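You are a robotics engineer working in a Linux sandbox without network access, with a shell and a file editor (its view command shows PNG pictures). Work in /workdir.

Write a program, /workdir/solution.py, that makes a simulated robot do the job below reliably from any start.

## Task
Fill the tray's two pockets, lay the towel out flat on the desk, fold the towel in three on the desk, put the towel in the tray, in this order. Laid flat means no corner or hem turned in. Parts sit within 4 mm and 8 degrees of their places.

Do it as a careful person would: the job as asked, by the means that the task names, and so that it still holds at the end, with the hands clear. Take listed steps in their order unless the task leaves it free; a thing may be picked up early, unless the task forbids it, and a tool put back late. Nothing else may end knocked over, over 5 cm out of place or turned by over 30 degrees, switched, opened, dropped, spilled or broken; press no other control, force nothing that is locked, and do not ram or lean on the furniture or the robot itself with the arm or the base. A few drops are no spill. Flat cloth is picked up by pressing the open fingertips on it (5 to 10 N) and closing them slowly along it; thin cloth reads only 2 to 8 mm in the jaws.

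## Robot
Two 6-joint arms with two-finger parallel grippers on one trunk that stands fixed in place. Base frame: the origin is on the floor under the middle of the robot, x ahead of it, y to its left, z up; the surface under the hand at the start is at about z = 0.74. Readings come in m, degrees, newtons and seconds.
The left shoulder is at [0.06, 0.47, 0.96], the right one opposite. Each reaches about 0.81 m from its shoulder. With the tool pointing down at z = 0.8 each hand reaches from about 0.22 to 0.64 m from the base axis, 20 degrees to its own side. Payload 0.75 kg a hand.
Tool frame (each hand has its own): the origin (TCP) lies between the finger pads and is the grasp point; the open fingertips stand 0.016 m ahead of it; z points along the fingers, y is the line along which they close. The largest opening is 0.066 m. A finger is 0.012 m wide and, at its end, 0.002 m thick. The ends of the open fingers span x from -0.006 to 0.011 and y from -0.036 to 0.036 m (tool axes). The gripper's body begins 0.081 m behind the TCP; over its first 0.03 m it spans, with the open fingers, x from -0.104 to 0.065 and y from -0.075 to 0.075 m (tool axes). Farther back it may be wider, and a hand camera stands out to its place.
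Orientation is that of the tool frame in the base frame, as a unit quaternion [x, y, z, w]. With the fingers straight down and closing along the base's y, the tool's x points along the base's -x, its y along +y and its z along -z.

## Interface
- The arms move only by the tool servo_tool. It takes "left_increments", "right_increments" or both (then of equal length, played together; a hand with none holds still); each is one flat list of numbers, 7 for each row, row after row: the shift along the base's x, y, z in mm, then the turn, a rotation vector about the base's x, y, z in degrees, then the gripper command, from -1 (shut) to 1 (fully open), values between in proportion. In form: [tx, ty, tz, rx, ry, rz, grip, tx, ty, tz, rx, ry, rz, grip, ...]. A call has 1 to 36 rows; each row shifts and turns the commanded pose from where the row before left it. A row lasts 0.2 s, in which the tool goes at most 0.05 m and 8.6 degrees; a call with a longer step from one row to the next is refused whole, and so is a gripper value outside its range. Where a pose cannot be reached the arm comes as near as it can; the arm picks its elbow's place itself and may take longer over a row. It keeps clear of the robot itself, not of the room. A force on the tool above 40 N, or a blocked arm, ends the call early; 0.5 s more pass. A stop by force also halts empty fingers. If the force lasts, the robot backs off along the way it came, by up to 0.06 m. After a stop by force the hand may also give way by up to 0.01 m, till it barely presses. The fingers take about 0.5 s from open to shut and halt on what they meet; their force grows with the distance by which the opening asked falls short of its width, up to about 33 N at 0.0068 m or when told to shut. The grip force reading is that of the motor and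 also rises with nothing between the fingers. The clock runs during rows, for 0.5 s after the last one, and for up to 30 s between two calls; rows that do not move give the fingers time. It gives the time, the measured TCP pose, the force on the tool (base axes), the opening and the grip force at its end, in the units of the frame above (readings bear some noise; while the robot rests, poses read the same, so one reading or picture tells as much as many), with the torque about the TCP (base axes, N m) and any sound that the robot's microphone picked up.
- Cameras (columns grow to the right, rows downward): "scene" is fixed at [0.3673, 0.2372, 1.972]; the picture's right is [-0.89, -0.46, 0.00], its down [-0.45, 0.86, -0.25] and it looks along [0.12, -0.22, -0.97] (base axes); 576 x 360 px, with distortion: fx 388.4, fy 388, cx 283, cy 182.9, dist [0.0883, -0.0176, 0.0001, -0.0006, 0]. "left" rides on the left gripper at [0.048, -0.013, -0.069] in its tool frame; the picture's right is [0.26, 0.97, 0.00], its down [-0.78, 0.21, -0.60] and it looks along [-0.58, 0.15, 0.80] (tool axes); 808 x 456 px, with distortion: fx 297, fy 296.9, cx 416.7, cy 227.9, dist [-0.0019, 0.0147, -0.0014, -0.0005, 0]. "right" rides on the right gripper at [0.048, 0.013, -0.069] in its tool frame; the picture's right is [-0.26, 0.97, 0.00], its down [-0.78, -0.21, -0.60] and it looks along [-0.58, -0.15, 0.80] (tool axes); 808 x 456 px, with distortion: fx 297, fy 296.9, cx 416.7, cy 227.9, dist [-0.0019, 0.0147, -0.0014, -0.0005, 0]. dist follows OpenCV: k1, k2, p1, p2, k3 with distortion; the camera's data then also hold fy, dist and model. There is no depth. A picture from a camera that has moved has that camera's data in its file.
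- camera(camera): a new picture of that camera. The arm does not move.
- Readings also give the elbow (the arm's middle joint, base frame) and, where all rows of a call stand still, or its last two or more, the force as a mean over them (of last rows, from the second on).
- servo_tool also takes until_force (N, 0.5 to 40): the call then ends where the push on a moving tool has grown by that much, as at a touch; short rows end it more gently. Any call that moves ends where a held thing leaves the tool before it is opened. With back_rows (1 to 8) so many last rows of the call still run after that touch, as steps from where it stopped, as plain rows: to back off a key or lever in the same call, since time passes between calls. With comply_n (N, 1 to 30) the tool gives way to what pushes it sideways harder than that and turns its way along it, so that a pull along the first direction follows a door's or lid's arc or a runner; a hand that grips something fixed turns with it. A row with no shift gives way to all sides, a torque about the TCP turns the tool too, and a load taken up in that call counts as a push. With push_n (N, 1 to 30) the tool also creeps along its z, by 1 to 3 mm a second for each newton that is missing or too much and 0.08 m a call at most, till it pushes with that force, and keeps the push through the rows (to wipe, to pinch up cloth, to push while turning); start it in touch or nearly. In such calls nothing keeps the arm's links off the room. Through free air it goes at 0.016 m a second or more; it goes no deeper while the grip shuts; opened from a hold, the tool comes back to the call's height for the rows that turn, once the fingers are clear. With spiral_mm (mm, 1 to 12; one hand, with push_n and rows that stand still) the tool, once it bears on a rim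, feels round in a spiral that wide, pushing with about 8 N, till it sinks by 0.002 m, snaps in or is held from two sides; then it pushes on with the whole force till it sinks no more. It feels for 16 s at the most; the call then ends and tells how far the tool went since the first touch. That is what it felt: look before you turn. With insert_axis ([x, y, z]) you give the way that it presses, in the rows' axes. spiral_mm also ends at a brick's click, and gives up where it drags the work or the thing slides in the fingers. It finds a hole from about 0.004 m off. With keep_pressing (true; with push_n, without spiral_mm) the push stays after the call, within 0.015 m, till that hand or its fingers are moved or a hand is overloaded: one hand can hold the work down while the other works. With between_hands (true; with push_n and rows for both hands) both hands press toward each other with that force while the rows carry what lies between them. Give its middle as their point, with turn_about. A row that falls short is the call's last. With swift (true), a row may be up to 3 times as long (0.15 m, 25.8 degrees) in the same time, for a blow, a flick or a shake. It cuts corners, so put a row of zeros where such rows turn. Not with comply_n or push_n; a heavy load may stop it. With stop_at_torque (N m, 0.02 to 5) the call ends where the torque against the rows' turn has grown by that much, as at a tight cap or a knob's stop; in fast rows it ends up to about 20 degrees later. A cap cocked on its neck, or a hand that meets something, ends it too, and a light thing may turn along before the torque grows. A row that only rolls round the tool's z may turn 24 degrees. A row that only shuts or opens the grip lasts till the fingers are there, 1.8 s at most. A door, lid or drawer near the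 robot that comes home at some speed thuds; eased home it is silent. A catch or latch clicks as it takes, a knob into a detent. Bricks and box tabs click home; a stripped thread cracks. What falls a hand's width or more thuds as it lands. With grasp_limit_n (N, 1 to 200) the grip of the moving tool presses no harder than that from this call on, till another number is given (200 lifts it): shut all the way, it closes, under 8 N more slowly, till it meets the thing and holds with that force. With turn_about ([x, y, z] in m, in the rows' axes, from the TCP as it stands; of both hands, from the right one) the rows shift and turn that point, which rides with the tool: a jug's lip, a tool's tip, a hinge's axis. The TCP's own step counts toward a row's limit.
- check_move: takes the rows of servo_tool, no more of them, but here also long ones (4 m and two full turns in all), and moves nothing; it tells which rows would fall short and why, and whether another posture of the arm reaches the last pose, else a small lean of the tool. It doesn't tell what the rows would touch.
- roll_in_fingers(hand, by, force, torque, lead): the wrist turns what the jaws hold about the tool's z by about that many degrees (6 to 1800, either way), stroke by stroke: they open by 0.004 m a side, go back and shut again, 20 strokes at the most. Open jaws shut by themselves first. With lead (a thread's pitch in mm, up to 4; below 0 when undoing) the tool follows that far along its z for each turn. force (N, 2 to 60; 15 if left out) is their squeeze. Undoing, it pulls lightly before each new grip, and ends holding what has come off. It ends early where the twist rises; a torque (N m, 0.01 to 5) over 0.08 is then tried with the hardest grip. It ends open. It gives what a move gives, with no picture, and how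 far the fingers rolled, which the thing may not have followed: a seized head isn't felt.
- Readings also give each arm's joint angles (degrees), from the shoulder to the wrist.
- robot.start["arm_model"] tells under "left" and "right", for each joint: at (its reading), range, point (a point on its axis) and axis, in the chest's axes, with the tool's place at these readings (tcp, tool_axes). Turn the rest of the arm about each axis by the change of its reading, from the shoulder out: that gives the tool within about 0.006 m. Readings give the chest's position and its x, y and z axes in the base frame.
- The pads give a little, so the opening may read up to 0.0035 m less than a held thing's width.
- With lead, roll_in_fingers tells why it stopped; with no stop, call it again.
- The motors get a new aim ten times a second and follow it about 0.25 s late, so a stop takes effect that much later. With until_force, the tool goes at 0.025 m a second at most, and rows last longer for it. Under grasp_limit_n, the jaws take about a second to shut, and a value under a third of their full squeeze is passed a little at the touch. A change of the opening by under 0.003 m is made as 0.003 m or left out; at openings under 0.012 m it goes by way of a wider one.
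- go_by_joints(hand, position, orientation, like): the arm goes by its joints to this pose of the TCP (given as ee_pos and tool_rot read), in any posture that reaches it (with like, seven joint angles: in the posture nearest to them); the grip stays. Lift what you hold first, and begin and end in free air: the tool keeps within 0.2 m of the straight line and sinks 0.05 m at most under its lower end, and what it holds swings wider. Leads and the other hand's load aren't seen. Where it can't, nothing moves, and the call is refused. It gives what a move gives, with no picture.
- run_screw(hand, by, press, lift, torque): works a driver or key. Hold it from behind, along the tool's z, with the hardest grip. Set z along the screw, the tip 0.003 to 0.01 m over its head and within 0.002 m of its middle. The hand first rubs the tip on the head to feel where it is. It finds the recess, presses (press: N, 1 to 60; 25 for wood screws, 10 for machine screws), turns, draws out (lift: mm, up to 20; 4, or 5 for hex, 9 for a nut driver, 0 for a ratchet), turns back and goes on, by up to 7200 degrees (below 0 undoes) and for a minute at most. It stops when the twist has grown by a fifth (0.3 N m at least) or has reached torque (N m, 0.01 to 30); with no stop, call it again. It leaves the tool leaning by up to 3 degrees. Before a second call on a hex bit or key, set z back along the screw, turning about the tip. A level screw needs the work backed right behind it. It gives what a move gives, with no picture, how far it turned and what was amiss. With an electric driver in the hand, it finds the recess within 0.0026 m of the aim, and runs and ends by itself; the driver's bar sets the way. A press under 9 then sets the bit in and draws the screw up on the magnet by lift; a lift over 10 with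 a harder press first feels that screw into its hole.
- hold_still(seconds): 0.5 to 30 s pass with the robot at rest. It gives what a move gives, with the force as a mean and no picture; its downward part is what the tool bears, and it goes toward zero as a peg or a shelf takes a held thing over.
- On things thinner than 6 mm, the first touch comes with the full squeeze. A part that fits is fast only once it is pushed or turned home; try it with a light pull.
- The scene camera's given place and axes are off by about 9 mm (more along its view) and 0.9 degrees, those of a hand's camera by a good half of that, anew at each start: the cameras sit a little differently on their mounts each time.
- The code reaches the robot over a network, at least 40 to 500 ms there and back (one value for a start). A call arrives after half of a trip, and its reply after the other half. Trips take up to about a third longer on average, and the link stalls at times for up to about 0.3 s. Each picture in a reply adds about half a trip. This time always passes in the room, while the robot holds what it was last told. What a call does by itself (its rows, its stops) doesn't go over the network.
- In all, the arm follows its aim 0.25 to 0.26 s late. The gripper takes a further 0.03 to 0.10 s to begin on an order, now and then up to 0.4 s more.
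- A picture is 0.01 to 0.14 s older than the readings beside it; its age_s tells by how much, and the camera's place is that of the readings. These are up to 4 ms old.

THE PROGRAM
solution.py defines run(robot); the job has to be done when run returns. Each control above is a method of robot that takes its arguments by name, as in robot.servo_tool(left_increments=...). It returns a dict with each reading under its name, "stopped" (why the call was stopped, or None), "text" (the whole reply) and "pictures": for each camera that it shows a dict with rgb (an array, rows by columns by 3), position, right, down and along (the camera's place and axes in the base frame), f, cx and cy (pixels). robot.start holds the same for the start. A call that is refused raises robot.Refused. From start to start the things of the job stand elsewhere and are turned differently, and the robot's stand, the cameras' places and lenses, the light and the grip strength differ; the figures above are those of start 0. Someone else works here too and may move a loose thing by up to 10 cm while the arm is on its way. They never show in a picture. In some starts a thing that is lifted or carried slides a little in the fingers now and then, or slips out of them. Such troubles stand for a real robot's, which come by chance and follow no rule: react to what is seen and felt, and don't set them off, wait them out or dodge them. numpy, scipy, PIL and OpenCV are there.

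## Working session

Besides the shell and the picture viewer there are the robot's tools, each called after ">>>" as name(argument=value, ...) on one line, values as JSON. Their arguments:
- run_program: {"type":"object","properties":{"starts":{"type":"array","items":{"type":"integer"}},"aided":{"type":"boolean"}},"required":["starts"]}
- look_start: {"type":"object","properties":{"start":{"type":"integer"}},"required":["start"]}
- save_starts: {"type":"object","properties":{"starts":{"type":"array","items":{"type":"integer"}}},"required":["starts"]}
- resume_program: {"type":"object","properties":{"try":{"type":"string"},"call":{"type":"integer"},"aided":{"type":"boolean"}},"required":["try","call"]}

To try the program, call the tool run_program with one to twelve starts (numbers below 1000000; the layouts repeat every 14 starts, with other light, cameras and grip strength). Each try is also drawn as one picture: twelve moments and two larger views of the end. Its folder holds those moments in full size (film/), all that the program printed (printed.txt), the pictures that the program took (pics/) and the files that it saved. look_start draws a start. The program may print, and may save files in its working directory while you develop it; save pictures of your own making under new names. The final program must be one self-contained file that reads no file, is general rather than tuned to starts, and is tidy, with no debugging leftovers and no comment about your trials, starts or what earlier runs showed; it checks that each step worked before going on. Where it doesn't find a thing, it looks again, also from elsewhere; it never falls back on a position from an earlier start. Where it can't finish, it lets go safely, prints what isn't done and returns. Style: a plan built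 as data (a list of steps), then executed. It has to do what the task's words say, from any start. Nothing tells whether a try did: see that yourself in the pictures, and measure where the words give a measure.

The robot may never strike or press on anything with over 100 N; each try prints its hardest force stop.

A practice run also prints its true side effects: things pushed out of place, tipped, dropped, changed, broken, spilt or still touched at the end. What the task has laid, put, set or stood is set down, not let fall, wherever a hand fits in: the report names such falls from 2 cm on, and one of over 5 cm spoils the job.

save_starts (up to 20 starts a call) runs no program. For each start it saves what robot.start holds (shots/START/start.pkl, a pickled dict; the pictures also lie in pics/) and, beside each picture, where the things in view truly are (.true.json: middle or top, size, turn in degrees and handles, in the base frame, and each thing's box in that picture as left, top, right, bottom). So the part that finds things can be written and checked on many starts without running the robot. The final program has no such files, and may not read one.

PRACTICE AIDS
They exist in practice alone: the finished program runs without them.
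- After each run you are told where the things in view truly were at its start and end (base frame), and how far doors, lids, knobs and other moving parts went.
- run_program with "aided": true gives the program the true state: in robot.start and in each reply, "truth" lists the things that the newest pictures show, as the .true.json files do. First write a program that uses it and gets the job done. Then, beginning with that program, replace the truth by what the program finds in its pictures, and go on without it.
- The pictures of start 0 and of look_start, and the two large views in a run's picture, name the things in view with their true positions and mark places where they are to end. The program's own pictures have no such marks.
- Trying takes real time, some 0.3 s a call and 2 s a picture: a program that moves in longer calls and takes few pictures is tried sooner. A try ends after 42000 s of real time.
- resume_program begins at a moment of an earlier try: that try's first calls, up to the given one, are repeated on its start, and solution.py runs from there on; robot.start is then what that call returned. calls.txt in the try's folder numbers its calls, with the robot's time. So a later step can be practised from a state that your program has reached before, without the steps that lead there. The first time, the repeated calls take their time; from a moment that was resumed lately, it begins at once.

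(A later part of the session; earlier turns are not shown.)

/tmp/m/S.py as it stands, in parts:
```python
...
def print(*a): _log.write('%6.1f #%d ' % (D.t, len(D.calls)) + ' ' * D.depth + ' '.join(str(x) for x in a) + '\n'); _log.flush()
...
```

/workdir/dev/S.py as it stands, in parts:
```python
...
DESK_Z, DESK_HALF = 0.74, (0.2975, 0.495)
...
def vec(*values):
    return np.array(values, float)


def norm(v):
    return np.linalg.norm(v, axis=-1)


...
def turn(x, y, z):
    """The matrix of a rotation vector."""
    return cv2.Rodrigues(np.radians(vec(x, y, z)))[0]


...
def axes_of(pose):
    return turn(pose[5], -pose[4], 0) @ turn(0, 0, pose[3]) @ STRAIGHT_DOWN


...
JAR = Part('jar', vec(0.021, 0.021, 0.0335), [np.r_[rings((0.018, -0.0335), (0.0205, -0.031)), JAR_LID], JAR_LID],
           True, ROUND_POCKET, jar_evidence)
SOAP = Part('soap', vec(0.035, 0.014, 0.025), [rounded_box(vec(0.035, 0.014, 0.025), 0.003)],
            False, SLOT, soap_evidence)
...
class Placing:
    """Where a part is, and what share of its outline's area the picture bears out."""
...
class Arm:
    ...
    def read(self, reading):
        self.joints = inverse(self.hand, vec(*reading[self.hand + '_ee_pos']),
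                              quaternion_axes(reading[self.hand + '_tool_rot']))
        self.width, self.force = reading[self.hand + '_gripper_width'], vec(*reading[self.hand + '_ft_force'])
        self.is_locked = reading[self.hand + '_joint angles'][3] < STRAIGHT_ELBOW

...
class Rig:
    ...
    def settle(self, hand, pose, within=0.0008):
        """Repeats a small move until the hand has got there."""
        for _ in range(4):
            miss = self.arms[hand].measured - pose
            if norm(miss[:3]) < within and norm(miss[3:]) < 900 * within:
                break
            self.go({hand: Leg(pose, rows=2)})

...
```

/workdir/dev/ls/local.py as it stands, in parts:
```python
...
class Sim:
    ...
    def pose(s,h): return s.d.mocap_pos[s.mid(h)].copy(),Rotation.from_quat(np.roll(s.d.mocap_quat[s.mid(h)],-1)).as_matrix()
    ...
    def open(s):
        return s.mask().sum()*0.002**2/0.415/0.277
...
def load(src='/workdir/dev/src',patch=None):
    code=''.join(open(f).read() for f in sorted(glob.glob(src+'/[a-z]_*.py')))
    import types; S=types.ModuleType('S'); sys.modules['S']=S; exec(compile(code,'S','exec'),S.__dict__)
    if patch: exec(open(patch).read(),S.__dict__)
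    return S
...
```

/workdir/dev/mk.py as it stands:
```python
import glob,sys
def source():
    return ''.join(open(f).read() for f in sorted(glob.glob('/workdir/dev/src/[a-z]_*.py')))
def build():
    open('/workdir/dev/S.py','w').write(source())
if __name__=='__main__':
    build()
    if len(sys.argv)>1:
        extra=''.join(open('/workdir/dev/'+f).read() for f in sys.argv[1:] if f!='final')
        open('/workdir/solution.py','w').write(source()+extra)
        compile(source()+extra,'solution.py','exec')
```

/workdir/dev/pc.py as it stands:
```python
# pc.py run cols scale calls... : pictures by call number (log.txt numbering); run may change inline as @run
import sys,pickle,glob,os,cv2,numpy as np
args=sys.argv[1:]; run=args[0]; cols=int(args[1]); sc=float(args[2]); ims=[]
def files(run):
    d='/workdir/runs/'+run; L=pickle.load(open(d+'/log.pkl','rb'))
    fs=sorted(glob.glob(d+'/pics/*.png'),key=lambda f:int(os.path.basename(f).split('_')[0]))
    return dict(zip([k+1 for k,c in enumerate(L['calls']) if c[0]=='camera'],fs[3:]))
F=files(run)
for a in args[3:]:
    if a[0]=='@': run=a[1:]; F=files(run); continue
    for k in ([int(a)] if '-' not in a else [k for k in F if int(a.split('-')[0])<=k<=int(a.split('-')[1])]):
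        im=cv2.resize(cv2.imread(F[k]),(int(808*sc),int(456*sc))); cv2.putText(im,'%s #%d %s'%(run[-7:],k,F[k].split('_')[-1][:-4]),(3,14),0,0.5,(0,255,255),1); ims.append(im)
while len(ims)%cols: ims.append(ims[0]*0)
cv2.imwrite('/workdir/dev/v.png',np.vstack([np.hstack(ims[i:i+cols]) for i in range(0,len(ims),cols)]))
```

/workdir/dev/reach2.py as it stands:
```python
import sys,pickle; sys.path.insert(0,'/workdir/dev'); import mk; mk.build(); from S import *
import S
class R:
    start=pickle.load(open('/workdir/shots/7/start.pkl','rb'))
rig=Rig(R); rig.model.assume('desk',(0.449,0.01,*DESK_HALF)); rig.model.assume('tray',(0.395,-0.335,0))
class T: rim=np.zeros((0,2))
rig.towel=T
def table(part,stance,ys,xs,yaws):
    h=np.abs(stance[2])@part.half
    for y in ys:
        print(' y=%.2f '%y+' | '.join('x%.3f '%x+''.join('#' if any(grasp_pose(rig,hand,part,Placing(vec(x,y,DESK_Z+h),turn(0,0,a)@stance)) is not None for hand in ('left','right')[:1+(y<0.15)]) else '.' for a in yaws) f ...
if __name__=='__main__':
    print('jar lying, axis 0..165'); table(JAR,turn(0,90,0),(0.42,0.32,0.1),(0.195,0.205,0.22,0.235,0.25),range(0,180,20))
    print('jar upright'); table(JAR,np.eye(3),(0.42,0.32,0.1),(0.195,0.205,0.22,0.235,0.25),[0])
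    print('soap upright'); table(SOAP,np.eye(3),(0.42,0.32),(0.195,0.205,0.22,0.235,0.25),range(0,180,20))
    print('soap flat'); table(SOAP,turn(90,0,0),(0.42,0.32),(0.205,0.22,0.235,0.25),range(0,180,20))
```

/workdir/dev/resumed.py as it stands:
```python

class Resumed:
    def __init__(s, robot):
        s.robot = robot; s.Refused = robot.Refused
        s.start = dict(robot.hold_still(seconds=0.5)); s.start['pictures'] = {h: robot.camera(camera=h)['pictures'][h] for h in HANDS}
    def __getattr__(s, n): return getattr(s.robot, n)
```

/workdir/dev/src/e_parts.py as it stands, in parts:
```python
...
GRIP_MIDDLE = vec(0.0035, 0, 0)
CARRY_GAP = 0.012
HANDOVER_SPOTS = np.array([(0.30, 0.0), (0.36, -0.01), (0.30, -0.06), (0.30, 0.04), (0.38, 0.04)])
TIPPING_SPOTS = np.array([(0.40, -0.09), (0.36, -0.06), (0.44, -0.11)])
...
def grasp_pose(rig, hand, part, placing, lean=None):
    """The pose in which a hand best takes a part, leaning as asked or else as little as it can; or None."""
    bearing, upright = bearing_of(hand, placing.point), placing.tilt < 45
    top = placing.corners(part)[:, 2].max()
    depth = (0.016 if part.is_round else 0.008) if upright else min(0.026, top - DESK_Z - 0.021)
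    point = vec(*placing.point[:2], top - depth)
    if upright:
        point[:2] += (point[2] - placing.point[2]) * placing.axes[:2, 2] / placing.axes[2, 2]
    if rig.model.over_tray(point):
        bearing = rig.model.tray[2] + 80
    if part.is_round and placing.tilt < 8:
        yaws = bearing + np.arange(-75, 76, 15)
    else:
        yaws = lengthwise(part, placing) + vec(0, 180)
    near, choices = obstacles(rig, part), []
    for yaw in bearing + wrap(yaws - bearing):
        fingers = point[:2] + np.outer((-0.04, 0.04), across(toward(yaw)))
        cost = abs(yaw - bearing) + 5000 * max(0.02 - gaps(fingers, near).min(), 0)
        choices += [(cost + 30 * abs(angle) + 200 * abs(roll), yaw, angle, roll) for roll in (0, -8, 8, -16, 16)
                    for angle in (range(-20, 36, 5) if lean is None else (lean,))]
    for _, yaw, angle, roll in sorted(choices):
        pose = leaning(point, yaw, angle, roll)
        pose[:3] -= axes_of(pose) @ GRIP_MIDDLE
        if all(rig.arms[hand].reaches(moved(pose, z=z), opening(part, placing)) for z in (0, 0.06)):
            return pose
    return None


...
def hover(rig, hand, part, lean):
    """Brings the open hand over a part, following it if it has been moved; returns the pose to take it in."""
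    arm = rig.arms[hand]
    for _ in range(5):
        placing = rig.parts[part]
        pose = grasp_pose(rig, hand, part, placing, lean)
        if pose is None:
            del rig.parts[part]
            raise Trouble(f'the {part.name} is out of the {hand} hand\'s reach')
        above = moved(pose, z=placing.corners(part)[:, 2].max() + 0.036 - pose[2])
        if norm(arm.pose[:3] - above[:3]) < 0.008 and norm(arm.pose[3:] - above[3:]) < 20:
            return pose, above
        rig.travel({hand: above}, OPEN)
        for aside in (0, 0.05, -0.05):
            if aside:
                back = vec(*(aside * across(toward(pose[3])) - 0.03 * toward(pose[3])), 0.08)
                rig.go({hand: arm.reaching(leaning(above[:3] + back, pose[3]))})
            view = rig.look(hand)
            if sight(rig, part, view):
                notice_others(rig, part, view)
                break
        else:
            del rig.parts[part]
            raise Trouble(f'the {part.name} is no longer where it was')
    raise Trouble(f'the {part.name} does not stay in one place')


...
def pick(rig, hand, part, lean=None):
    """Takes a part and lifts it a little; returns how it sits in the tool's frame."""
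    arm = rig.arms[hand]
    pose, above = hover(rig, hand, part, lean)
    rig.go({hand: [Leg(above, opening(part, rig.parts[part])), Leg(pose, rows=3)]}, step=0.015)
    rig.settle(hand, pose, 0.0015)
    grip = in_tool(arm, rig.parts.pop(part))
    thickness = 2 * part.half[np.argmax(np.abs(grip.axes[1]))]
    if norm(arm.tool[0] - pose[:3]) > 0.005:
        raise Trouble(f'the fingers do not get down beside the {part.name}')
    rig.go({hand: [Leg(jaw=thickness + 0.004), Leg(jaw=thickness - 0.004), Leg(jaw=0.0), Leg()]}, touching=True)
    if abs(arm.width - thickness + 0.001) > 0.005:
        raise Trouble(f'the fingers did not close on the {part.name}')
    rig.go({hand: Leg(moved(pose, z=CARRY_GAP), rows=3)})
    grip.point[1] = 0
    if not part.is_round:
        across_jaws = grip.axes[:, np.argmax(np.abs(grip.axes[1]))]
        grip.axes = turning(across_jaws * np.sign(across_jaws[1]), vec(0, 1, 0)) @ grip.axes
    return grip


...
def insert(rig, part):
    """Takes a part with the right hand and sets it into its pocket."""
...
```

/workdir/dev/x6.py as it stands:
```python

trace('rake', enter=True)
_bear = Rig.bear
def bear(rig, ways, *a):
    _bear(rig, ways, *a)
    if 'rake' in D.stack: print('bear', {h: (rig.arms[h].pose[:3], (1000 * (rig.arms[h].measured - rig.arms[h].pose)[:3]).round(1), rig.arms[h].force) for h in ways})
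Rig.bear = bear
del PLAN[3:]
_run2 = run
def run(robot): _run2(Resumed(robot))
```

```bash
cd /workdir && python3 - <<'EOF'
import pickle,numpy as np
np.set_printoptions(precision=3,suppress=True,linewidth=200)
P=pickle.load(open('runs/024_start560007/log.pkl','rb')); C=P['calls']
for i in (66,68,69,70,74,75,98,99):
    n,kw,r=C[i]
    print(i+1,n,{k:len(v)//7 for k,v in kw.items() if 'incr' in k},r['left_ee_pos'],r['left_ft_force'],r['left_gripper_width'],r['left_gripper_force'],r['left_joint angles'],(r.get('stopped') or '')[:30])
print(np.array(C[69][1]['left_increments']).reshape(-1,7))
for v in P['views']:
    if v['call'] in (68,74): print(v['call'],v['arms']['left'][0],v['parts'])
EOF
python3 dev/pc.py 024_start560007 2 0.9 68 74 2>&1 | tail -2; ls runs/024_start560007/film
```

```text
67 servo_tool {'left_increments': 27} [0.2364, 0.3183, 0.8283] [1.5, -0.9, 2.3] 0.066 0.1 [16.8, 5.9, 0.0, 141.4, 36.7, 52.0, -125.3] 
69 servo_tool {'left_increments': 6} [0.2425, 0.3116, 0.7684] [-10.3, 3.9, 37.0] 0.0634 0.1 [24.5, 16.3, 0.0, 141.0, 35.7, 35.9, -127.9] 
70 servo_tool {'left_increments': 2} [0.2422, 0.3117, 0.7685] [-2.1, 0.6, 3.0] 0.0658 0.1 [24.5, 16.3, 0.0, 141.1, 35.7, 35.9, -128.2] stopped in row 2 (left hand): 
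71 servo_tool {'left_increments': 8} [0.2402, 0.3103, 0.8968] [-0.3, -0.5, -4.5] 0.066 0.0 [24.8, -7.9, 0.0, 135.5, 23.1, 62.1, -108.8] 
75 servo_tool {'left_increments': 5} [0.2424, 0.3176, 0.7689] [-6.1, -1.0, 17.0] 0.0653 0.0 [23.5, 15.6, 0.0, 142.1, 35.9, 35.1, -126.3] 
76 servo_tool {'left_increments': 2} [0.2428, 0.3162, 0.7695] [-2.9, 0.8, 7.9] 0.0653 0.2 [23.3, 15.8, 0.0, 141.9, 36.5, 35.5, -126.9] stopped in row 2 (left hand): 
99 servo_tool {'left_increments': 5} [0.2391, 0.3102, 0.77] [-11.6, 6.1, 28.4] 0.0639 0.0 [21.3, 17.3, 0.0, 141.6, 42.4, 38.4, -134.2] 
100 servo_tool {'left_increments': 2} [0.2407, 0.3097, 0.7694] [-2.0, 0.7, 5.3] 0.0656 0.1 [21.4, 17.3, 0.0, 141.6, 42.7, 38.0, -134.7] stopped in row 2 (left hand): 
[[ 2.277  5.489 -5.572  1.16   0.538  1.641  1.   ]
 [ 0.     0.     0.     0.     0.     0.     1.   ]]
68 [   0.237    0.324    0.818 -111.117  -18.271  -25.103] {'soap': (array([0.305, 0.329, 0.765]), array([[ 0.831,  0.556,  0.   ],
       [-0.556,  0.831,  0.   ],
       [ 0.   ,  0.   ,  1.   ]])), 'jar': (array([0.238, 0.327, 0.761]), array([[-0.   ,  0.933, -0.36 ],
       [-0.   , -0.36 , -0.933],
       [-1.   ,  0.   ,  0.   ]]))}
74 [   0.239    0.32     0.818 -117.332  -16.29   -14.094] {'soap': (array([0.306, 0.329, 0.765]), array([[ 0.792,  0.611,  0.   ],
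       [-0.611,  0.792,  0.   ],
       [ 0.   ,  0.   ,  1.   ]])), 'jar': (array([0.24 , 0.323, 0.761]), array([[ 0.   , -0.888,  0.459],
       [ 0.   ,  0.459,  0.888],
       [-1.   ,  0.   ,  0.   ]]))}
00_0s.png
01_23s.png
02_45s.png
03_68s.png
04_84s.png
05_97s.png
06_115s.png
07_138s.png
08_152s.png
09_195s.png
10_229s.png
11_262s.png
```

View /workdir/runs/024_start560007/film.png

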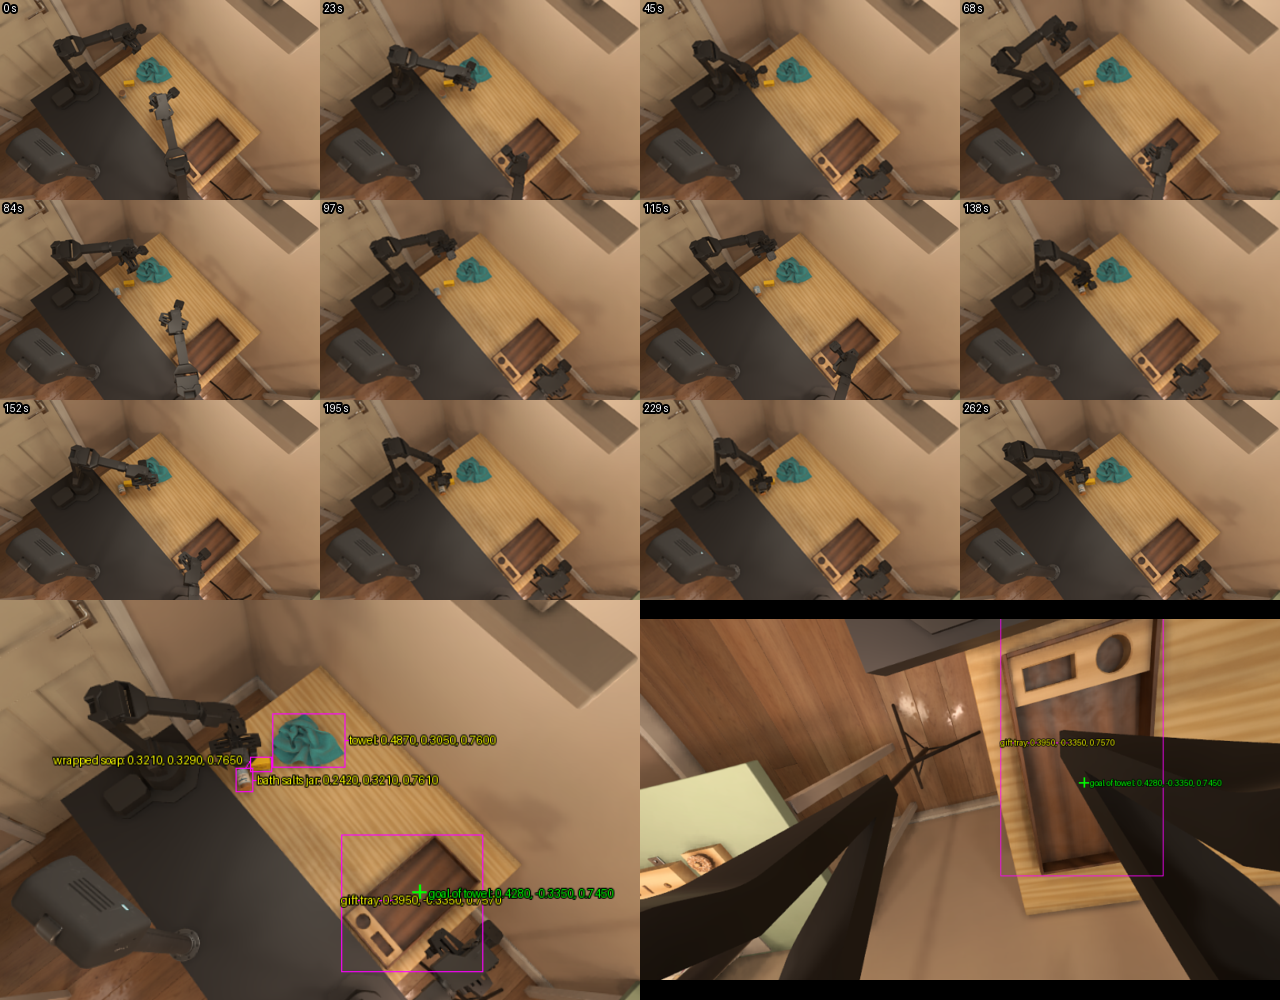

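```bash
cd /workdir && python3 - <<'EOF'
import sys; sys.path.insert(0,'dev'); from sub import sub
sub('e_parts.py',[
("""        pose[:3] -= axes_of(pose) @ GRIP_MIDDLE
""","""        pose[:3] -= axes_of(pose) @ GRIP_MIDDLE
        pose[2] = max(pose[2], DESK_Z + 0.005 - min(OPEN_TIPS @ axes_of(pose)[2]))
"""),
("""CARRY_GAP = 0.012
""","""OPEN_TIPS = np.array([(x, y, 0.016) for x in (0.0, 0.01) for y in (-0.035, 0.035)])
CARRY_GAP = 0.012
"""),
("""    for _ in range(5):
        placing = rig.parts[part]""","""    for within in (0.008, 0.008, 0.012, 0.016, 0.02):
        placing = rig.parts[part]"""),
("if norm(arm.pose[:3] - above[:3]) < 0.008 and","if norm(arm.pose[:3] - above[:3]) < within and"),
("""    rig.settle(hand, pose, 0.0015)
""","""    if arm.force[2] < 12:
        rig.settle(hand, pose, 0.0015)
"""),
])
EOF
python3 - <<'EOF'
exec(open('/workdir/dev/reach2.py').read().split("if __name__")[0])
for part,st in ((JAR,turn(0,90,0)),(SOAP,turn(90,0,0)),(SOAP,turn(0,90,0))):
  h=np.abs(st[2])@part.half
  for lean in (0,42,-20):
    p=grasp_pose(rig,'right',part,Placing(vec(.4,-.09,DESK_Z+h),turn(0,0,150)@st),lean)
    print(part.name,h,lean,None if p is None else (p.round(4),round(p[2]+min(OPEN_TIPS@axes_of(p)[2]),4)))
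for x in (0.22,0.23,0.242,0.25,0.26,0.27):
    p=grasp_pose(rig,'left',JAR,Placing(vec(x,.321,0.761),turn(0,0,66)@turn(0,90,0))); print(x,None if p is None else p.round(3))
EOF
```

```text
jar 0.021000000000000005 0 (array([  0.403 ,  -0.0918,   0.761 , -30.    ,   0.    ,   0.    ]), np.float64(0.745))
jar 0.021000000000000005 42 (array([  0.4023,  -0.0913,   0.7636, -30.    ,  36.3731, -21.    ]), np.float64(0.745))
jar 0.021000000000000005 -20 (array([  0.4028,  -0.0916,   0.76  , -30.    , -17.3205,  10.    ]), np.float64(0.745))
soap 0.014000000000000002 0 (array([  0.403 ,  -0.0918,   0.761 , -30.    ,   0.    ,   0.    ]), np.float64(0.745))
soap 0.014000000000000002 42 (array([  0.4023,  -0.0913,   0.7636, -30.    ,  36.3731, -21.    ]), np.float64(0.745))
soap 0.014000000000000002 -20 (array([  0.4028,  -0.0916,   0.76  , -30.    , -17.3205,  10.    ]), np.float64(0.745))
soap 0.035 0 (array([  0.403 ,  -0.0918,   0.784 , -30.    ,   0.    ,   0.    ]), np.float64(0.768))
soap 0.035 42 (array([  0.4023,  -0.0913,   0.7863, -30.    ,  36.3731, -21.    ]), np.float64(0.7678))
soap 0.035 -20 (array([  0.4028,  -0.0916,   0.7828, -30.    , -17.3205,  10.    ]), np.float64(0.7678))
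0.22 None
0.23 [   0.229    0.318    0.772 -114.     -22.751  -11.763]
0.242 [   0.241    0.318    0.768 -114.     -13.409  -10.449]
0.25 [   0.249    0.318    0.764 -114.     -10.168  -22.839]
0.26 [   0.259    0.318    0.762 -114.      -2.034   -4.568]
0.27 [   0.269    0.318    0.761 -114.       0.      -0.   ]
```

```bash
cd /workdir && python3 dev/mk.py dbg.py resumed.py x6.py
```

```text
(no output)
```

>>> resume_program(try="023_start560007", call=35, aided=true)

```text
start 560007: the program ran to its end; ended at 567 s after 302 calls; force stops 2, the hardest at 46 N; side effects: none; picture: runs/025_start560007/film.png
truly, at the start (base frame, m): bath salts jar middle [0.226, 0.287, 0.773], turned -133.0 degrees; wrapped soap middle [0.308, 0.324, 0.765], turned -34.0 degrees; towel middle [0.487, 0.305, 0.76], its own corners [[0.51, 0.372, 0.743], [0.387, 0.316, 0.743], [0.574, 0.177, 0.743], [0.484, 0.396, 0.76]], 29% lying open; desk top [0.449, 0.01, 0.74], turned -90.0 degrees; tray top [0.428, -0.335, 0.745], turned -90.0 degrees; gift tray middle [0.395, -0.335, 0.757], turned -90.0 degrees
truly, at the end (base frame, m): bath salts jar middle [0.223, -0.297, 0.784], turned -83.0 degrees; wrapped soap middle [0.316, 0.331, 0.765], turned -32.0 degrees; towel middle [0.487, 0.305, 0.76], its own corners [[0.51, 0.372, 0.743], [0.387, 0.316, 0.743], [0.574, 0.177, 0.743], [0.484, 0.396, 0.76]], 29% lying open; desk top [0.449, 0.01, 0.74], turned -90.0 degrees; tray top [0.428, -0.335, 0.745], turned -90.0 degrees; gift tray middle [0.395, -0.335, 0.757], turned -90.0 degrees
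```

```bash
cd /workdir && grep -v "bear {\|= None TRUE\|settle\|> find\|free_hands" runs/025_start560007/log.txt | cut -c1-190 | head -150
```

```text
   0.0 #0 > survey 
  79.4 #17 < survey = None tray [ 0.391 -0.335  0.053] desk [[ 0.147 -0.485]
 [ 0.743  0.506]] TRUE ([0.395, -0.335, 0.757], -90.0) 
  79.4 #17 > bring  jar
  89.7 #25   < sight  jar right = P([194.7 329.8 761. ] tilt 90.0 yaw 67.5 sup 0.87) TRUE [204. 321. 761.] tilt 90 yaw -24.0 [0.4s]
  89.7 #25  > rake  jar
 113.4 #41   < sight  jar right = P([206.6 341.7 761. ] tilt 90.0 yaw -111.0 sup 0.87) TRUE [214. 329. 761.] tilt 90 yaw 157.0 [0.5s]
 113.4 #41  > rake  jar
 148.9 #64   < sight  jar left = P([230.2 327.6 761. ] tilt 90.0 yaw 69.0 sup 0.95) TRUE [233. 323. 761.] tilt 90 yaw 157.0 [0.5s]
 152.3 #65  > pick  left jar
 158.4 #67   < sight  jar left = P([228.8 319.7 761. ] tilt 90.0 yaw 66.9 sup 0.80) TRUE [233. 323. 761.] tilt 90 yaw 157.0 [1.3s]
 162.5 #68 Could not bring the jar to the right hand: the fingers do not get down beside the jar.
 163.5 #69  STOPPED stopped in row 3 (left hand): the force on the tool passed its limit at 40 N (the readings are from after the stop); the commanded pose is now the measured one
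 164.5 #70 > bring  jar
 170.8 #74   < sight  jar left = P([230.5 327.3 761. ] tilt 90.0 yaw -111.6 sup 0.89) TRUE [233. 323. 761.] tilt 90 yaw 157.0 [0.4s]
 174.1 #75  > pick  left jar
 180.2 #77   < sight  jar left = P([229.1 319.6 761. ] tilt 90.0 yaw 67.0 sup 0.79) TRUE [233. 323. 761.] tilt 90 yaw 157.0 [1.2s]
 184.3 #78 Could not bring the jar to the right hand: the fingers do not get down beside the jar.
 185.2 #79  STOPPED stopped in row 2 (left hand): the force on the tool passed its limit at 46 N (the readings are from after the stop); the commanded pose is now the measured one
 186.2 #80 > bring  jar
 190.7 #84   < sight  jar left = P([231.  326.6 761. ] tilt 90.0 yaw -112.5 sup 0.88) TRUE [233. 323. 761.] tilt 90 yaw 157.0 [0.3s]
 194.7 #85  > pick  left jar
 198.7 #87   < sight  jar left = P([228.7 319.7 761. ] tilt 90.0 yaw 66.8 sup 0.79) TRUE [233. 323. 761.] tilt 90 yaw 157.0 [1.1s]
 203.0 #88 Could not bring the jar to the right hand: the fingers do not get down beside the jar.
 206.2 #90 > bring  jar
 209.8 #94   < sight  jar right = P([227.  335.5 761. ] tilt 90.0 yaw -107.6 sup 0.86) TRUE [233. 323. 761.] tilt 90 yaw 157.0 [0.9s]
 209.8 #94  > rake  jar
 247.4 #119   < sight  jar left = P([243.  322.9 761. ] tilt 90.0 yaw -110.2 sup 0.91) TRUE [246. 318. 761.] tilt 90 yaw 157.0 [0.3s]
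 250.7 #120  > pick  left jar
 256.5 #122   < sight  jar left = P([241.3 312.5 761. ] tilt 90.0 yaw 67.2 sup 0.76) TRUE [246. 318. 761.] tilt 90 yaw 157.0 [1.3s]
 259.9 #124   < sight  jar left = P([244.7 321.4 761. ] tilt 90.0 yaw -110.9 sup 0.80) TRUE [246. 318. 761.] tilt 90 yaw 157.0 [1.0s]
 266.5 #127  < pick = P([5.7 0.  5.3] tilt 74.7 yaw 26.3 sup 0.00)  
 266.5 #127  > set_down  left jar P([5.7 0.  5.3] tilt 74.7 yaw 26.3 sup 0.00) [0.3 0. ] -62.949 15.000
 278.1 #132  > stand_up  jar
 278.1 #132   > pick  right jar
 282.5 #134    < sight  jar right = P([304.3  -4.5 761. ] tilt 90.0 yaw 116.9 sup 0.90) TRUE [305.  -4. 761.] tilt 90 yaw -153.0 [0.7s]
 290.1 #139   < pick = P([ 4.2  0.  -0.2] tilt 89.8 yaw -143.9 sup 0.00)  
 290.1 #139   > set_down  right jar P([ 4.2  0.  -0.2] tilt 89.8 yaw -143.9 sup 0.00) [ 0.4  -0.09] 148.180 0
 296.3 #143  > stand_up  jar
 296.3 #143   > pick  right jar 42.000
 302.7 #145    < sight  jar right = P([403.9 -84.5 761. ] tilt 90.0 yaw -32.7 sup 0.90) TRUE [406. -83. 761.] tilt 90 yaw -122.0 [1.3s]
 314.2 #152   < pick = P([4.3 0.  1. ] tilt 48.2 yaw -0.5 sup 0.00)  
 317.8 #153   > set_down  right jar P([4.3 0.  1. ] tilt 48.2 yaw -0.5 sup 0.00) [ 0.4  -0.09] -32.688 -48.000
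 324.9 #157 > insert  jar
 324.9 #157  > pick  right jar
 328.9 #159   < sight  jar right = P([400.2 -91.6 773.5] tilt 0.0 yaw 0.0 sup 0.72) TRUE [402. -90. 774.] tilt 180 yaw -99.0 [1.1s]
 336.5 #163  < pick = P([ 3.6  0.  16.9] tilt 0.2 yaw -131.8 sup 0.00)  
 338.7 #165  < regard_grip  jar P([ 3.6  0.  16.9] tilt 0.2 yaw -131.8 sup 0.00) = (P([ 4.  -0.1 16.7] tilt 0.3 yaw -131.8 sup 0.00), right) room P([ 280.5 -176.4  796.1] tilt 0.9 yaw 6.4 su
 342.5 #168  < regard_grip  jar P([ 4.  -0.1 16.7] tilt 0.3 yaw -131.8 sup 0.00) = (P([-8.6 -1.  13. ] tilt 34.2 yaw -126.4 sup 0.00), right) room P([ 285.5 -307.6  833.2] tilt 33.8 yaw 1.8 
 342.5 #168  < refit_tray  right (jar, P([ 285.5 -307.6  833.2] tilt 33.8 yaw 1.8 sup 0.00)) = True tray [ 0.391 -0.336  0.122] desk [[ 0.147 -0.485]
 [ 0.743  0.506]] TRUE ([0.395, -0.335, 0.757], -90.0) [0.1s]
 344.8 #169  SHORT w 5 (row 5: the arm can't take that pose from this posture; short by 0.014 m and 5.0 degrees) | right joints allow a turn about the tool's z of: [150.0, -90.0] | chest pos
 345.6 #170  SHORT w 1 (row 1: the arm can't take that pose from this posture; short by 0.014 m and 4.0 degrees) | right joints allow a turn about the tool's z of: [150.0, -70.0] | chest pos
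 345.6 #171  < regard_grip  jar P([-8.6 -1.  13. ] tilt 34.2 yaw -126.4 sup 0.00) = (P([-13.2  -1.6   7.4] tilt 33.2 yaw -126.7 sup 0.00), right) room P([ 239.5 -289.8  829.9] tilt 2.8 yaw 6
 347.2 #172  SHORT arm can: row 1 (row 1: the arm would meet the robot's body; short by 0.018 m and 2.0 degrees) | right joints allow a turn about the tool's z of: [70.0, 0.0] | chest positi
 348.1 #173  SHORT arm can: row 1 (row 1: the arm would meet the robot's body; short by 0.027 m and 2.0 degrees) | right joints allow a turn about the tool's z of: [70.0, 0.0] | chest positi
 348.9 #174  SHORT arm can: row 1 (row 1: the arm would meet the robot's body; short by 0.02 m and 2.0 degrees) | right joints allow a turn about the tool's z of: [70.0, 0.0] | chest positio
 349.7 #175  SHORT arm can: row 1 (row 1: the arm would meet the robot's body; short by 0.02 m and 2.0 degrees) | right joints allow a turn about the tool's z of: [70.0, 0.0] | chest positio
 350.5 #176  SHORT arm can: row 1 (row 1: the arm would meet the robot's body; short by 0.022 m and 2.0 degrees) | right joints allow a turn about the tool's z of: [70.0, 0.0] | chest positi
 351.9 #178  < regard_grip  jar P([-13.2  -1.6   7.4] tilt 33.2 yaw -126.7 sup 0.00) = (P([-12.3  -1.7   6.3] tilt 32.4 yaw -127.0 sup 0.00), right) room P([ 233.1 -288.8  835.7] tilt 0.9 ya
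 353.6 #179  SHORT arm can: row 1 (row 1: the arm would meet the robot's body; short by 0.019 m and 0.0 degrees) | right joints allow a turn about the tool's z of: [70.0, 0.0] | chest positi
 354.4 #180  SHORT arm can: row 1 (row 1: the arm would meet the robot's body; short by 0.025 m and 1.0 degrees) | right joints allow a turn about the tool's z of: [70.0, 0.0] | chest positi
 355.2 #181  SHORT arm can: row 1 (row 1: the arm would meet the robot's body; short by 0.021 m and 1.0 degrees) | right joints allow a turn about the tool's z of: [70.0, 0.0] | chest positi
 356.0 #182  SHORT arm can: row 1 (row 1: the arm would meet the robot's body; short by 0.021 m and 1.0 degrees) | right joints allow a turn about the tool's z of: [70.0, 0.0] | chest positi
 356.8 #183  SHORT arm can: row 1 (row 1: the arm would meet the robot's body; short by 0.025 m and 1.0 degrees) | right joints allow a turn about the tool's z of: [70.0, 0.0] | chest positi
 358.1 #185  < regard_grip  jar P([-12.3  -1.7   6.3] tilt 32.4 yaw -127.0 sup 0.00) = (P([-12.7  -1.5   8.3] tilt 31.9 yaw -127.2 sup 0.00), right) room P([ 237.6 -285.8  834.7] tilt 1.2 ya
 359.6 #186  SHORT arm can: row 1 (row 1: the arm would meet the robot's body; short by 0.02 m and 1.0 degrees) | right joints allow a turn about the tool's z of: [70.0, 0.0] | chest positio
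 360.4 #187  SHORT arm can: row 1 (row 1: the arm would meet the robot's body; short by 0.025 m and 2.0 degrees) | right joints allow a turn about the tool's z of: [70.0, 0.0] | chest positi
 361.2 #188  SHORT arm can: row 1 (row 1: the arm would meet the robot's body; short by 0.019 m and 1.0 degrees) | right joints allow a turn about the tool's z of: [70.0, 0.0] | chest positi
 362.0 #189  SHORT arm can: row 1 (row 1: the arm would meet the robot's body; short by 0.02 m and 1.0 degrees) | right joints allow a turn about the tool's z of: [70.0, 0.0] | chest positio
 362.8 #190  SHORT arm can: row 1 (row 1: the arm would meet the robot's body; short by 0.022 m and 1.0 degrees) | right joints allow a turn about the tool's z of: [70.0, 0.0] | chest positi
 364.0 #192  < regard_grip  jar P([-12.7  -1.5   8.3] tilt 31.9 yaw -127.2 sup 0.00) = (P([-13.9  -1.8   7.4] tilt 28.7 yaw -128.1 sup 0.00), right) room P([ 234.4 -287.2  833.4] tilt 3.9 ya
 365.5 #193  SHORT arm can: row 1 (row 1: the arm would meet the robot's body; short by 0.015 m and 2.0 degrees) | right joints allow a turn about the tool's z of: [70.0, 0.0] | chest positi
 366.3 #194  SHORT arm can: row 1 (row 1: the arm would meet the robot's body; short by 0.024 m and 4.0 degrees) | right joints allow a turn about the tool's z of: [70.0, 0.0] | chest positi
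 367.1 #195  SHORT arm can: row 1 (row 1: the arm would meet the robot's body; short by 0.022 m and 3.0 degrees) | right joints allow a turn about the tool's z of: [70.0, 0.0] | chest positi
 368.0 #196  SHORT arm can: row 1 (row 1: the arm would meet the robot's body; short by 0.019 m and 3.0 degrees) | right joints allow a turn about the tool's z of: [70.0, 0.0] | chest positi
 368.8 #197  SHORT arm can: row 1 (row 1: the arm would meet the robot's body; short by 0.023 m and 3.0 degrees) | right joints allow a turn about the tool's z of: [70.0, 0.0] | chest positi
 370.0 #199  < regard_grip  jar P([-13.9  -1.8   7.4] tilt 28.7 yaw -128.1 sup 0.00) = (P([-12.6  -2.    8.7] tilt 29.5 yaw -127.9 sup 0.00), right) room P([ 235.5 -284.5  834.5] tilt 2.5 ya
 371.7 #200  SHORT arm can: row 1 (row 1: the arm would meet the robot's body; short by 0.021 m and 2.0 degrees) | right joints allow a turn about the tool's z of: [70.0, 0.0] | chest positi
 372.5 #201  SHORT arm can: row 1 (row 1: the arm would meet the robot's body; short by 0.017 m and 2.0 degrees) | right joints allow a turn about the tool's z of: [70.0, 0.0] | chest positi
 373.3 #202  SHORT arm can: row 1 (row 1: the arm would meet the robot's body; short by 0.019 m and 2.0 degrees) | right joints allow a turn about the tool's z of: [70.0, 0.0] | chest positi
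 374.1 #203  SHORT arm can: row 1 (row 1: the arm would meet the robot's body; short by 0.018 m and 2.0 degrees) | right joints allow a turn about the tool's z of: [70.0, 0.0] | chest positi
 375.0 #204  SHORT arm can: row 1 (row 1: the arm would meet the robot's body; short by 0.023 m and 2.0 degrees) | right joints allow a turn about the tool's z of: [70.0, 0.0] | chest positi
 376.2 #206  < regard_grip  jar P([-12.6  -2.    8.7] tilt 29.5 yaw -127.9 sup 0.00) = (P([-14.1  -2.2   6.3] tilt 29.2 yaw -127.9 sup 0.00), right) room P([ 230.9 -286.4  834.6] tilt 1.5 ya
 378.0 #207  SHORT arm can: row 1 (row 1: the arm would meet the robot's body; short by 0.017 m and 1.0 degrees) | right joints allow a turn about the tool's z of: [70.0, 0.0] | chest positi
 378.8 #208  SHORT arm can: row 1 (row 1: the arm would meet the robot's body; short by 0.023 m and 2.0 degrees) | right joints allow a turn about the tool's z of: [70.0, 0.0] | chest positi
 379.6 #209  SHORT arm can: row 1 (row 1: the arm would meet the robot's body; short by 0.022 m and 2.0 degrees) | right joints allow a turn about the tool's z of: [70.0, 0.0] | chest positi
 380.4 #210  SHORT arm can: row 1 (row 1: the arm would meet the robot's body; short by 0.021 m and 2.0 degrees) | right joints allow a turn about the tool's z of: [70.0, 0.0] | chest positi
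 381.2 #211  SHORT arm can: row 1 (row 1: the arm would meet the robot's body; short by 0.024 m and 2.0 degrees) | right joints allow a turn about the tool's z of: [70.0, 0.0] | chest positi
 382.1 #212  SHORT arm can: row 1 (row 1: the arm would meet the robot's body; short by 0.004 m and 0.0 degrees) | right joints allow a turn about the tool's z of: [70.0, 0.0] | chest positi
 384.3 #214  SHORT w 2 (row 2: the arm can't take that pose from this posture; short by 0.006 m and 0.0 degrees) | right joints allow a turn about the tool's z of: [150.0, -70.0] | chest pos
 384.3 #215  < sight  jar right = P([ 226.3 -290.3  776.7] tilt 33.2 yaw 92.9 sup 0.56) TRUE [ 223. -297.  784.] tilt 118 yaw -83.0 pocket off [-11. -10.] [1.7s]
 384.3 #215 Could not set the jar into its pocket: the jar does not sit in its pocket.
 389.2 #217 > bring  jar
 389.2 #217 > insert  jar
 389.2 #217  > pick  right jar
 392.2 #219   < sight  jar right = P([ 224.9 -296.4  826.6] tilt 12.1 yaw 89.5 sup 0.67) TRUE [ 223. -297.  784.] tilt 118 yaw -83.0 pocket off [-11. -10.] [1.1s]
 398.6 #221   < sight  jar right = P([ 223.  -285.   790.3] tilt 40.5 yaw 89.1 sup 0.65) TRUE [ 223. -297.  784.] tilt 118 yaw -83.0 pocket off [-11. -10.] [1.1s]
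 403.6 #223   < sight  jar right = P([ 227.3 -298.6  814.1] tilt 14.2 yaw 89.2 sup 0.70) TRUE [ 223. -297.  784.] tilt 118 yaw -83.0 pocket off [-11. -10.] [1.4s]
 408.2 #225   < sight  jar right = P([ 231.  -282.1  789.2] tilt 45.4 yaw 97.5 sup 0.69) TRUE [ 223. -297.  784.] tilt 118 yaw -83.0 pocket off [-11. -10.] [1.3s]
 412.6 #227   < sight  jar right = P([ 228.1 -300.3  811.2] tilt 23.4 yaw 87.7 sup 0.67) TRUE [ 223. -297.  784.] tilt 118 yaw -83.0 pocket off [-11. -10.] [1.7s]
 412.6 #227 Could not set the jar into its pocket: the jar does not stay in one place.
 417.7 #229 > bring  jar
 417.7 #229 > insert  jar
 417.7 #229  > pick  right jar
 419.1 #231   < sight  jar right = P([ 226.9 -284.1  790.7] tilt 50.6 yaw 100.2 sup 0.66) TRUE [ 223. -297.  784.] tilt 118 yaw -83.0 pocket off [-11. -10.] [1.4s]
 419.1 #231 Could not set the jar into its pocket: the jar is out of the right hand's reach.
 424.7 #233 > bring  jar
 427.5 #237   < sight  jar right = P([ 230.1 -281.3  792.6] tilt 37.1 yaw 93.5 sup 0.57) TRUE [ 223. -297.  784.] tilt 118 yaw -83.0 pocket off [-11. -10.] [1.4s]
 427.5 #237 > insert  jar
 434.0 #238  > pick  right jar
 435.6 #240   < sight  jar right = P([ 227.8 -298.   814.3] tilt 19.6 yaw 88.6 sup 0.67) TRUE [ 223. -297.  784.] tilt 118 yaw -83.0 pocket off [-11. -10.] [1.2s]
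 441.8 #242   < sight  jar right = P([ 222.2 -285.8  787.8] tilt 40.2 yaw 90.0 sup 0.65) TRUE [ 223. -297.  784.] tilt 118 yaw -83.0 pocket off [-11. -10.] [1.6s]
 448.2 #244   < sight  jar right = P([ 227.3 -298.   816.4] tilt 14.6 yaw 89.2 sup 0.69) TRUE [ 223. -297.  784.] tilt 118 yaw -83.0 pocket off [-11. -10.] [1.4s]
 452.7 #246   < sight  jar right = P([ 231.  -282.3  785.3] tilt 48.1 yaw 97.8 sup 0.68) TRUE [ 223. -297.  784.] tilt 118 yaw -83.0 pocket off [-11. -10.] [1.4s]
 459.3 #248   < sight  jar right = P([ 221.4 -284.9  795.2] tilt 45.2 yaw 89.0 sup 0.63) TRUE [ 223. -297.  784.] tilt 118 yaw -83.0 pocket off [-11. -10.] [1.5s]
 459.3 #248 Could not set the jar into its pocket: the jar does not stay in one place.
 470.2 #250 > bring  jar
 470.2 #250  > rake  jar
 500.2 #274   < sight  jar right = P([ 220.5 -285.3  791.5] tilt 26.0 yaw 89.0 sup 0.66) TRUE [ 223. -297.  784.] tilt 118 yaw -83.0 pocket off [-11. -10.] [1.1s]
 500.2 #274 > insert  jar
 507.2 #275  > pick  right jar
 510.6 #277   < sight  jar right = P([ 228.8 -300.3  808.5] tilt 19.9 yaw 88.4 sup 0.70) TRUE [ 223. -297.  784.] tilt 118 yaw -83.0 pocket off [-11. -10.] [2.3s]
 516.5 #279   < sight  jar right = P([ 230.4 -281.7  787. ] tilt 45.5 yaw 96.5 sup 0.68) TRUE [ 223. -297.  784.] tilt 118 yaw -83.0 pocket off [-11. -10.] [1.5s]
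 521.2 #281   < sight  jar right = P([ 227.3 -299.7  817.8] tilt 18.7 yaw 88.6 sup 0.66) TRUE [ 223. -297.  784.] tilt 118 yaw -83.0 pocket off [-11. -10.] [1.6s]
 525.9 #283   < sight  jar right = P([ 227.9 -284.3  794.4] tilt 47.8 yaw 100.3 sup 0.66) TRUE [ 223. -297.  784.] tilt 118 yaw -83.0 pocket off [-11. -10.] [1.7s]
 530.4 #285   < sight  jar right = P([ 228.5 -300.9  809.7] tilt 23.8 yaw 87.6 sup 0.68) TRUE [ 223. -297.  784.] tilt 118 yaw -83.0 pocket off [-11. -10.] [1.5s]
 530.4 #285 Could not set the jar into its pocket: the jar does not stay in one place.
 535.5 #287 > bring  jar
 535.5 #287 > insert  jar
 535.5 #287  > pick  right jar
 536.9 #289   < sight  jar right = P([ 229.5 -281.5  789. ] tilt 44.4 yaw 95.9 sup 0.67) TRUE [ 223. -297.  784.] tilt 118 yaw -83.0 pocket off [-11. -10.] [1.1s]
 541.0 #291   < sight  jar right = P([ 228.  -294.7  821.4] tilt 17.7 yaw 89.7 sup 0.68) TRUE [ 223. -297.  784.] tilt 118 yaw -83.0 pocket off [-11. -10.] [2.1s]
 548.9 #293   < sight  jar right = P([ 222.7 -287.   792.6] tilt 42.5 yaw 90.8 sup 0.65) TRUE [ 223. -297.  784.] tilt 118 yaw -83.0 pocket off [-11. -10.] [1.5s]
 554.7 #295   < sight  jar right = P([ 228.4 -296.5  815.2] tilt 15.3 yaw 89.6 sup 0.70) TRUE [ 223. -297.  784.] tilt 118 yaw -83.0 pocket off [-11. -10.] [1.5s]
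 561.4 #297   < sight  jar right = P([ 223.  -285.8  790.3] tilt 41.1 yaw 90.6 sup 0.66) TRUE [ 223. -297.  784.] tilt 118 yaw -83.0 pocket off [-11. -10.] [1.7s]
 561.4 #297 Could not set the jar into its pocket: the jar does not stay in one place.
 566.6 #299 Not done: bring the jar to the right hand; set the jar into its pocket
```

```bash
cd /workdir && sed -n 40,205p dev/src/c_parts_sight.py; grep -l "stand_up" runs/*/log.txt | tr '\n' ' '; grep -c "held thing" runs/02[23]_*/printed.txt | grep -v ":0"
```

```text
    towel, soap = cv2.dilate(towel_evidence(view), np.ones((5, 5))) > 0.5, soap_evidence(view, model)[0] > 0
    return [np.select([towel, soap], [-1, -0.2], layer) for layer in (body, lid)]


def rings(*profile):
    return np.array([(*(radius * toward(angle)), z) for radius, z in profile for angle in range(0, 360, 12)])


def rounded_box(half, radius):
    ball = unit(np.mgrid[:3, :3, :3].reshape(3, -1).T[1:])
    signs = 2 * np.mgrid[:2, :2, :2].reshape(3, -1).T - 1
    return (signs[:, None] * (half - radius + radius * ball)).reshape(-1, 3)


@dataclass(eq=False)
class Part:
    """A convex part whose own z is up when it stands as it should.

    Its layers are the points of the whole and of a cap on it; evidence gives a picture for each.
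    """
    name: str
    half: np.ndarray
    layers: list
    is_round: bool
    pocket: np.ndarray
    evidence: callable

    def stances(self):
        """The ways in which it can rest on a level."""
        return [np.eye(3), turn(0, 90, 0)] + ([] if self.is_round else [turn(90, 0, 0)])


JAR_LID = rings((0.021, 0.0215), (0.021, 0.0325), (0.02, 0.0335))
JAR = Part('jar', vec(0.021, 0.021, 0.0335), [np.r_[rings((0.018, -0.0335), (0.0205, -0.031)), JAR_LID], JAR_LID],
           True, ROUND_POCKET, jar_evidence)
SOAP = Part('soap', vec(0.035, 0.014, 0.025), [rounded_box(vec(0.035, 0.014, 0.025), 0.003)],
            False, SLOT, soap_evidence)


@dataclass
class Placing:
    """Where a part is, and what share of its outline's area the picture bears out."""
    point: np.ndarray
    axes: np.ndarray
    support: float = 0.0

    @property
    def tilt(self):
        return np.degrees(np.arccos(min(abs(self.axes[2, 2]), 1)))

    def corners(self, part, layer=0):
        return self.point + part.layers[layer] @ self.axes.T


class Sighting:
    """Fits a part's outline to what one picture shows of it."""

    def __init__(self, part, view, model):
        self.part, self.view, self.model = part, view, model
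        self.layers = [(layer * (1 - view.hidden)).astype(np.float32) for layer in part.evidence(view, model)]
        self.row_sums = [np.cumsum(gain, 1, dtype=float) - gain / 2 for gain in np.diff(self.layers, axis=0, prepend=0)]

    def outline(self, placing, layer=0):
        corners = placing.corners(self.part, layer)
        if norm(self.model.to_tray(placing.point) - self.part.pocket) < 0.012:
            corners[:, 2] = np.maximum(corners[:, 2], POCKET_EDGE_Z - 0.002)
        return cv2.convexHull(self.view.camera.project(corners).clip(-2000, 3000).astype(np.float32))[:, 0]

    def mask(self, placing, margin=0, layer=0):
        outline = np.round(self.outline(placing, layer)).astype(np.int32)
        mask = cv2.fillConvexPoly(np.zeros_like(self.view.hidden), outline, 1)
        return cv2.dilate(mask, cv2.getStructuringElement(cv2.MORPH_ELLIPSE, (2 * margin + 1,) * 2))

    def score(self, placing):
        """The sum of the evidence inside the outlines, taken along their borders."""
        total = 0.0
        for layer, sums in enumerate(self.row_sums):
            loop = self.outline(placing, layer)
            loop = np.r_[loop, loop[:1]]
            length = np.r_[0, np.cumsum(norm(np.diff(loop, axis=0)))]
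            x, y = (np.interp(np.linspace(0, length[-1], 241), length, values) for values in loop.T)
            x = np.clip(x, 0, sums.shape[1] - 1)
            total += ndimage.map_coordinates(sums, [(y[1:] + y[:-1]) / 2, (x[1:] + x[:-1]) / 2], order=1) @ np.diff(y)
        return total

    def refine(self, placing, shifts, turns):
        """The best placing near a given one; shifts and turns are the freedoms, each as long as it is unsure."""
        freedoms = np.array([(*s, 0, 0, 0) for s in shifts] + [(0, 0, 0, *t) for t in turns])
        area = max(cv2.contourArea(self.outline(placing)), 1.0)

        def moved(amounts):
            change = amounts @ freedoms
            return Placing(placing.point + change[:3], turn(*change[3:]) @ placing.axes)

        amounts = np.zeros(len(freedoms))
        for size in (0.7, 0.15):
            simplex = amounts + size * np.r_[np.zeros((1, len(amounts))), np.eye(len(amounts))]
            amounts = optimize.minimize(lambda a: 0.002 * a @ a - self.score(moved(a)) / area, amounts, method='Nelder-Mead',
                                        options=dict(initial_simplex=simplex, xatol=0.01, fatol=1e-4, maxfev=300)).x
        best = moved(amounts)
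        inside, near = self.mask(best) > 0, self.mask(best, int(0.2 * area ** 0.5) + 1) > 0
        evidence = np.where(self.mask(best, 0, -1) > 0, self.layers[-1], self.layers[0])
        borne = np.sum(evidence[inside] > 0.2)
        against = np.sum(evidence[inside] < -0.2) + np.sum(evidence[near & ~inside] > 0.2)
        best.support = borne / max(borne + against, 0.55 * area)
        return best

    def resting(self, level=DESK_Z):
        """The part as it rests on a level anywhere in view, or None."""
        share = np.mean([sample(self.layers[0], self.view.camera.project(ROOM.points(level + z)))
                         for z in (0.012, 0.03)], 0)
        share = ndimage.gaussian_filter(share, 0.009 / ROOM.cell)
        found = []
        for _ in range(2):
            xy = ROOM.xy.reshape(-1, 2)[share.argmax()]
            if share.max() < 0:
                break
            share[norm(ROOM.xy - xy) < 0.05] = -1
            for number, stance in enumerate(self.part.stances()):
                height = np.abs(stance[2]) @ self.part.half
                turns = [] if self.part.is_round and not number else [(0, 0, 30)]
                for yaw in range(0, 360 if self.part.is_round else 180, 60) if turns else (0,):
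                    start = Placing(vec(*xy, level + height), turn(0, 0, yaw) @ stance)
                    placing = self.refine(start, 0.015 * np.eye(3)[:2], turns)
                    found.append((placing.support - 0.06 * bool(number), len(found), placing))
            if max(found)[0] > 0.8:
                break
        return max(found)[2] if found and max(found)[0] > 0.55 else None

    def held(self, expected):
        """The part between the jaws, where it can only have slid along them or pivoted about them."""
        x, y, z = self.view.tool[1].T
        turns = [0.6 * x, 5 * y] + ([] if self.part.is_round else [0.6 * z])
        return self.refine(expected, (0.005 * x, 0.0006 * y, 0.005 * z), turns)

    def rim_share(self, placing):
        """How much of an upright round part's top rim runs along edges of the picture, give or take a little."""
        circle = rings((self.part.half[0], self.part.half[2]))
        shifts = np.mgrid[-3:3.1:0.5, -3:3.1:0.5, -2:2.1:2].reshape(3, -1).T / 1000
        pixels = self.view.camera.project(placing.point + shifts[:, None] + circle)
        normal = unit(pixels - pixels.mean(1, keepdims=True))
        smooth = np.log(cv2.GaussianBlur(self.view.rgb, (0, 0), 1.0) + 20)
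        down, right = (sample(slope, pixels) for slope in np.gradient(smooth, axis=(0, 1)))
        over = norm(right * normal[..., :1] + down * normal[..., 1:])
        along = norm(right * normal[..., 1:] - down * normal[..., :1])
        seen = self.view.camera.shows(pixels) & (sample(self.view.hidden, pixels) == 0)
        return np.max(np.sum(seen & (over > 0.02) & (over > 2 * along), 1) / np.maximum(seen.sum(1), 0.6 * len(circle)))

    def seated(self):
        """The part as it sits in or on its pocket."""
        axes = turn(0, 0, self.model.tray[2] + 90)
        expected = Placing(vec(*self.model.from_tray(self.part.pocket), TRAY_FLOOR_Z + self.part.half[2]), axes, 1.0)
        if self.part.is_round and self.rim_share(expected) > 0.72:
            return expected
        return self.refine(expected, np.diag([0.002, 0.002, 0.006]), (3 * axes[:, 0], 6 * axes[:, 1]))

    def in_tray(self):
        """The part in its pocket or, failing that, however it has come to rest in or on the tray; or None."""
        seated = self.seated()
        if seated.support > 0.45:
            return seated
        found = [seated, self.resting(TRAY_FLOOR_Z), self.resting(BLOCK_Z)]
        found = [self.refine(placing, 0.005 * np.eye(3), 12 * np.eye(3)) for placing in found if placing is not None]
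        best = max(found, key=lambda placing: placing.support)
        best = seated if seated.support > best.support - 0.1 else best
        return best if best.support > 0.3 else None
runs/014_start44/log.txt runs/015_start52/log.txt runs/025_start560007/log.txt runs/023_start560007/printed.txt:1
```

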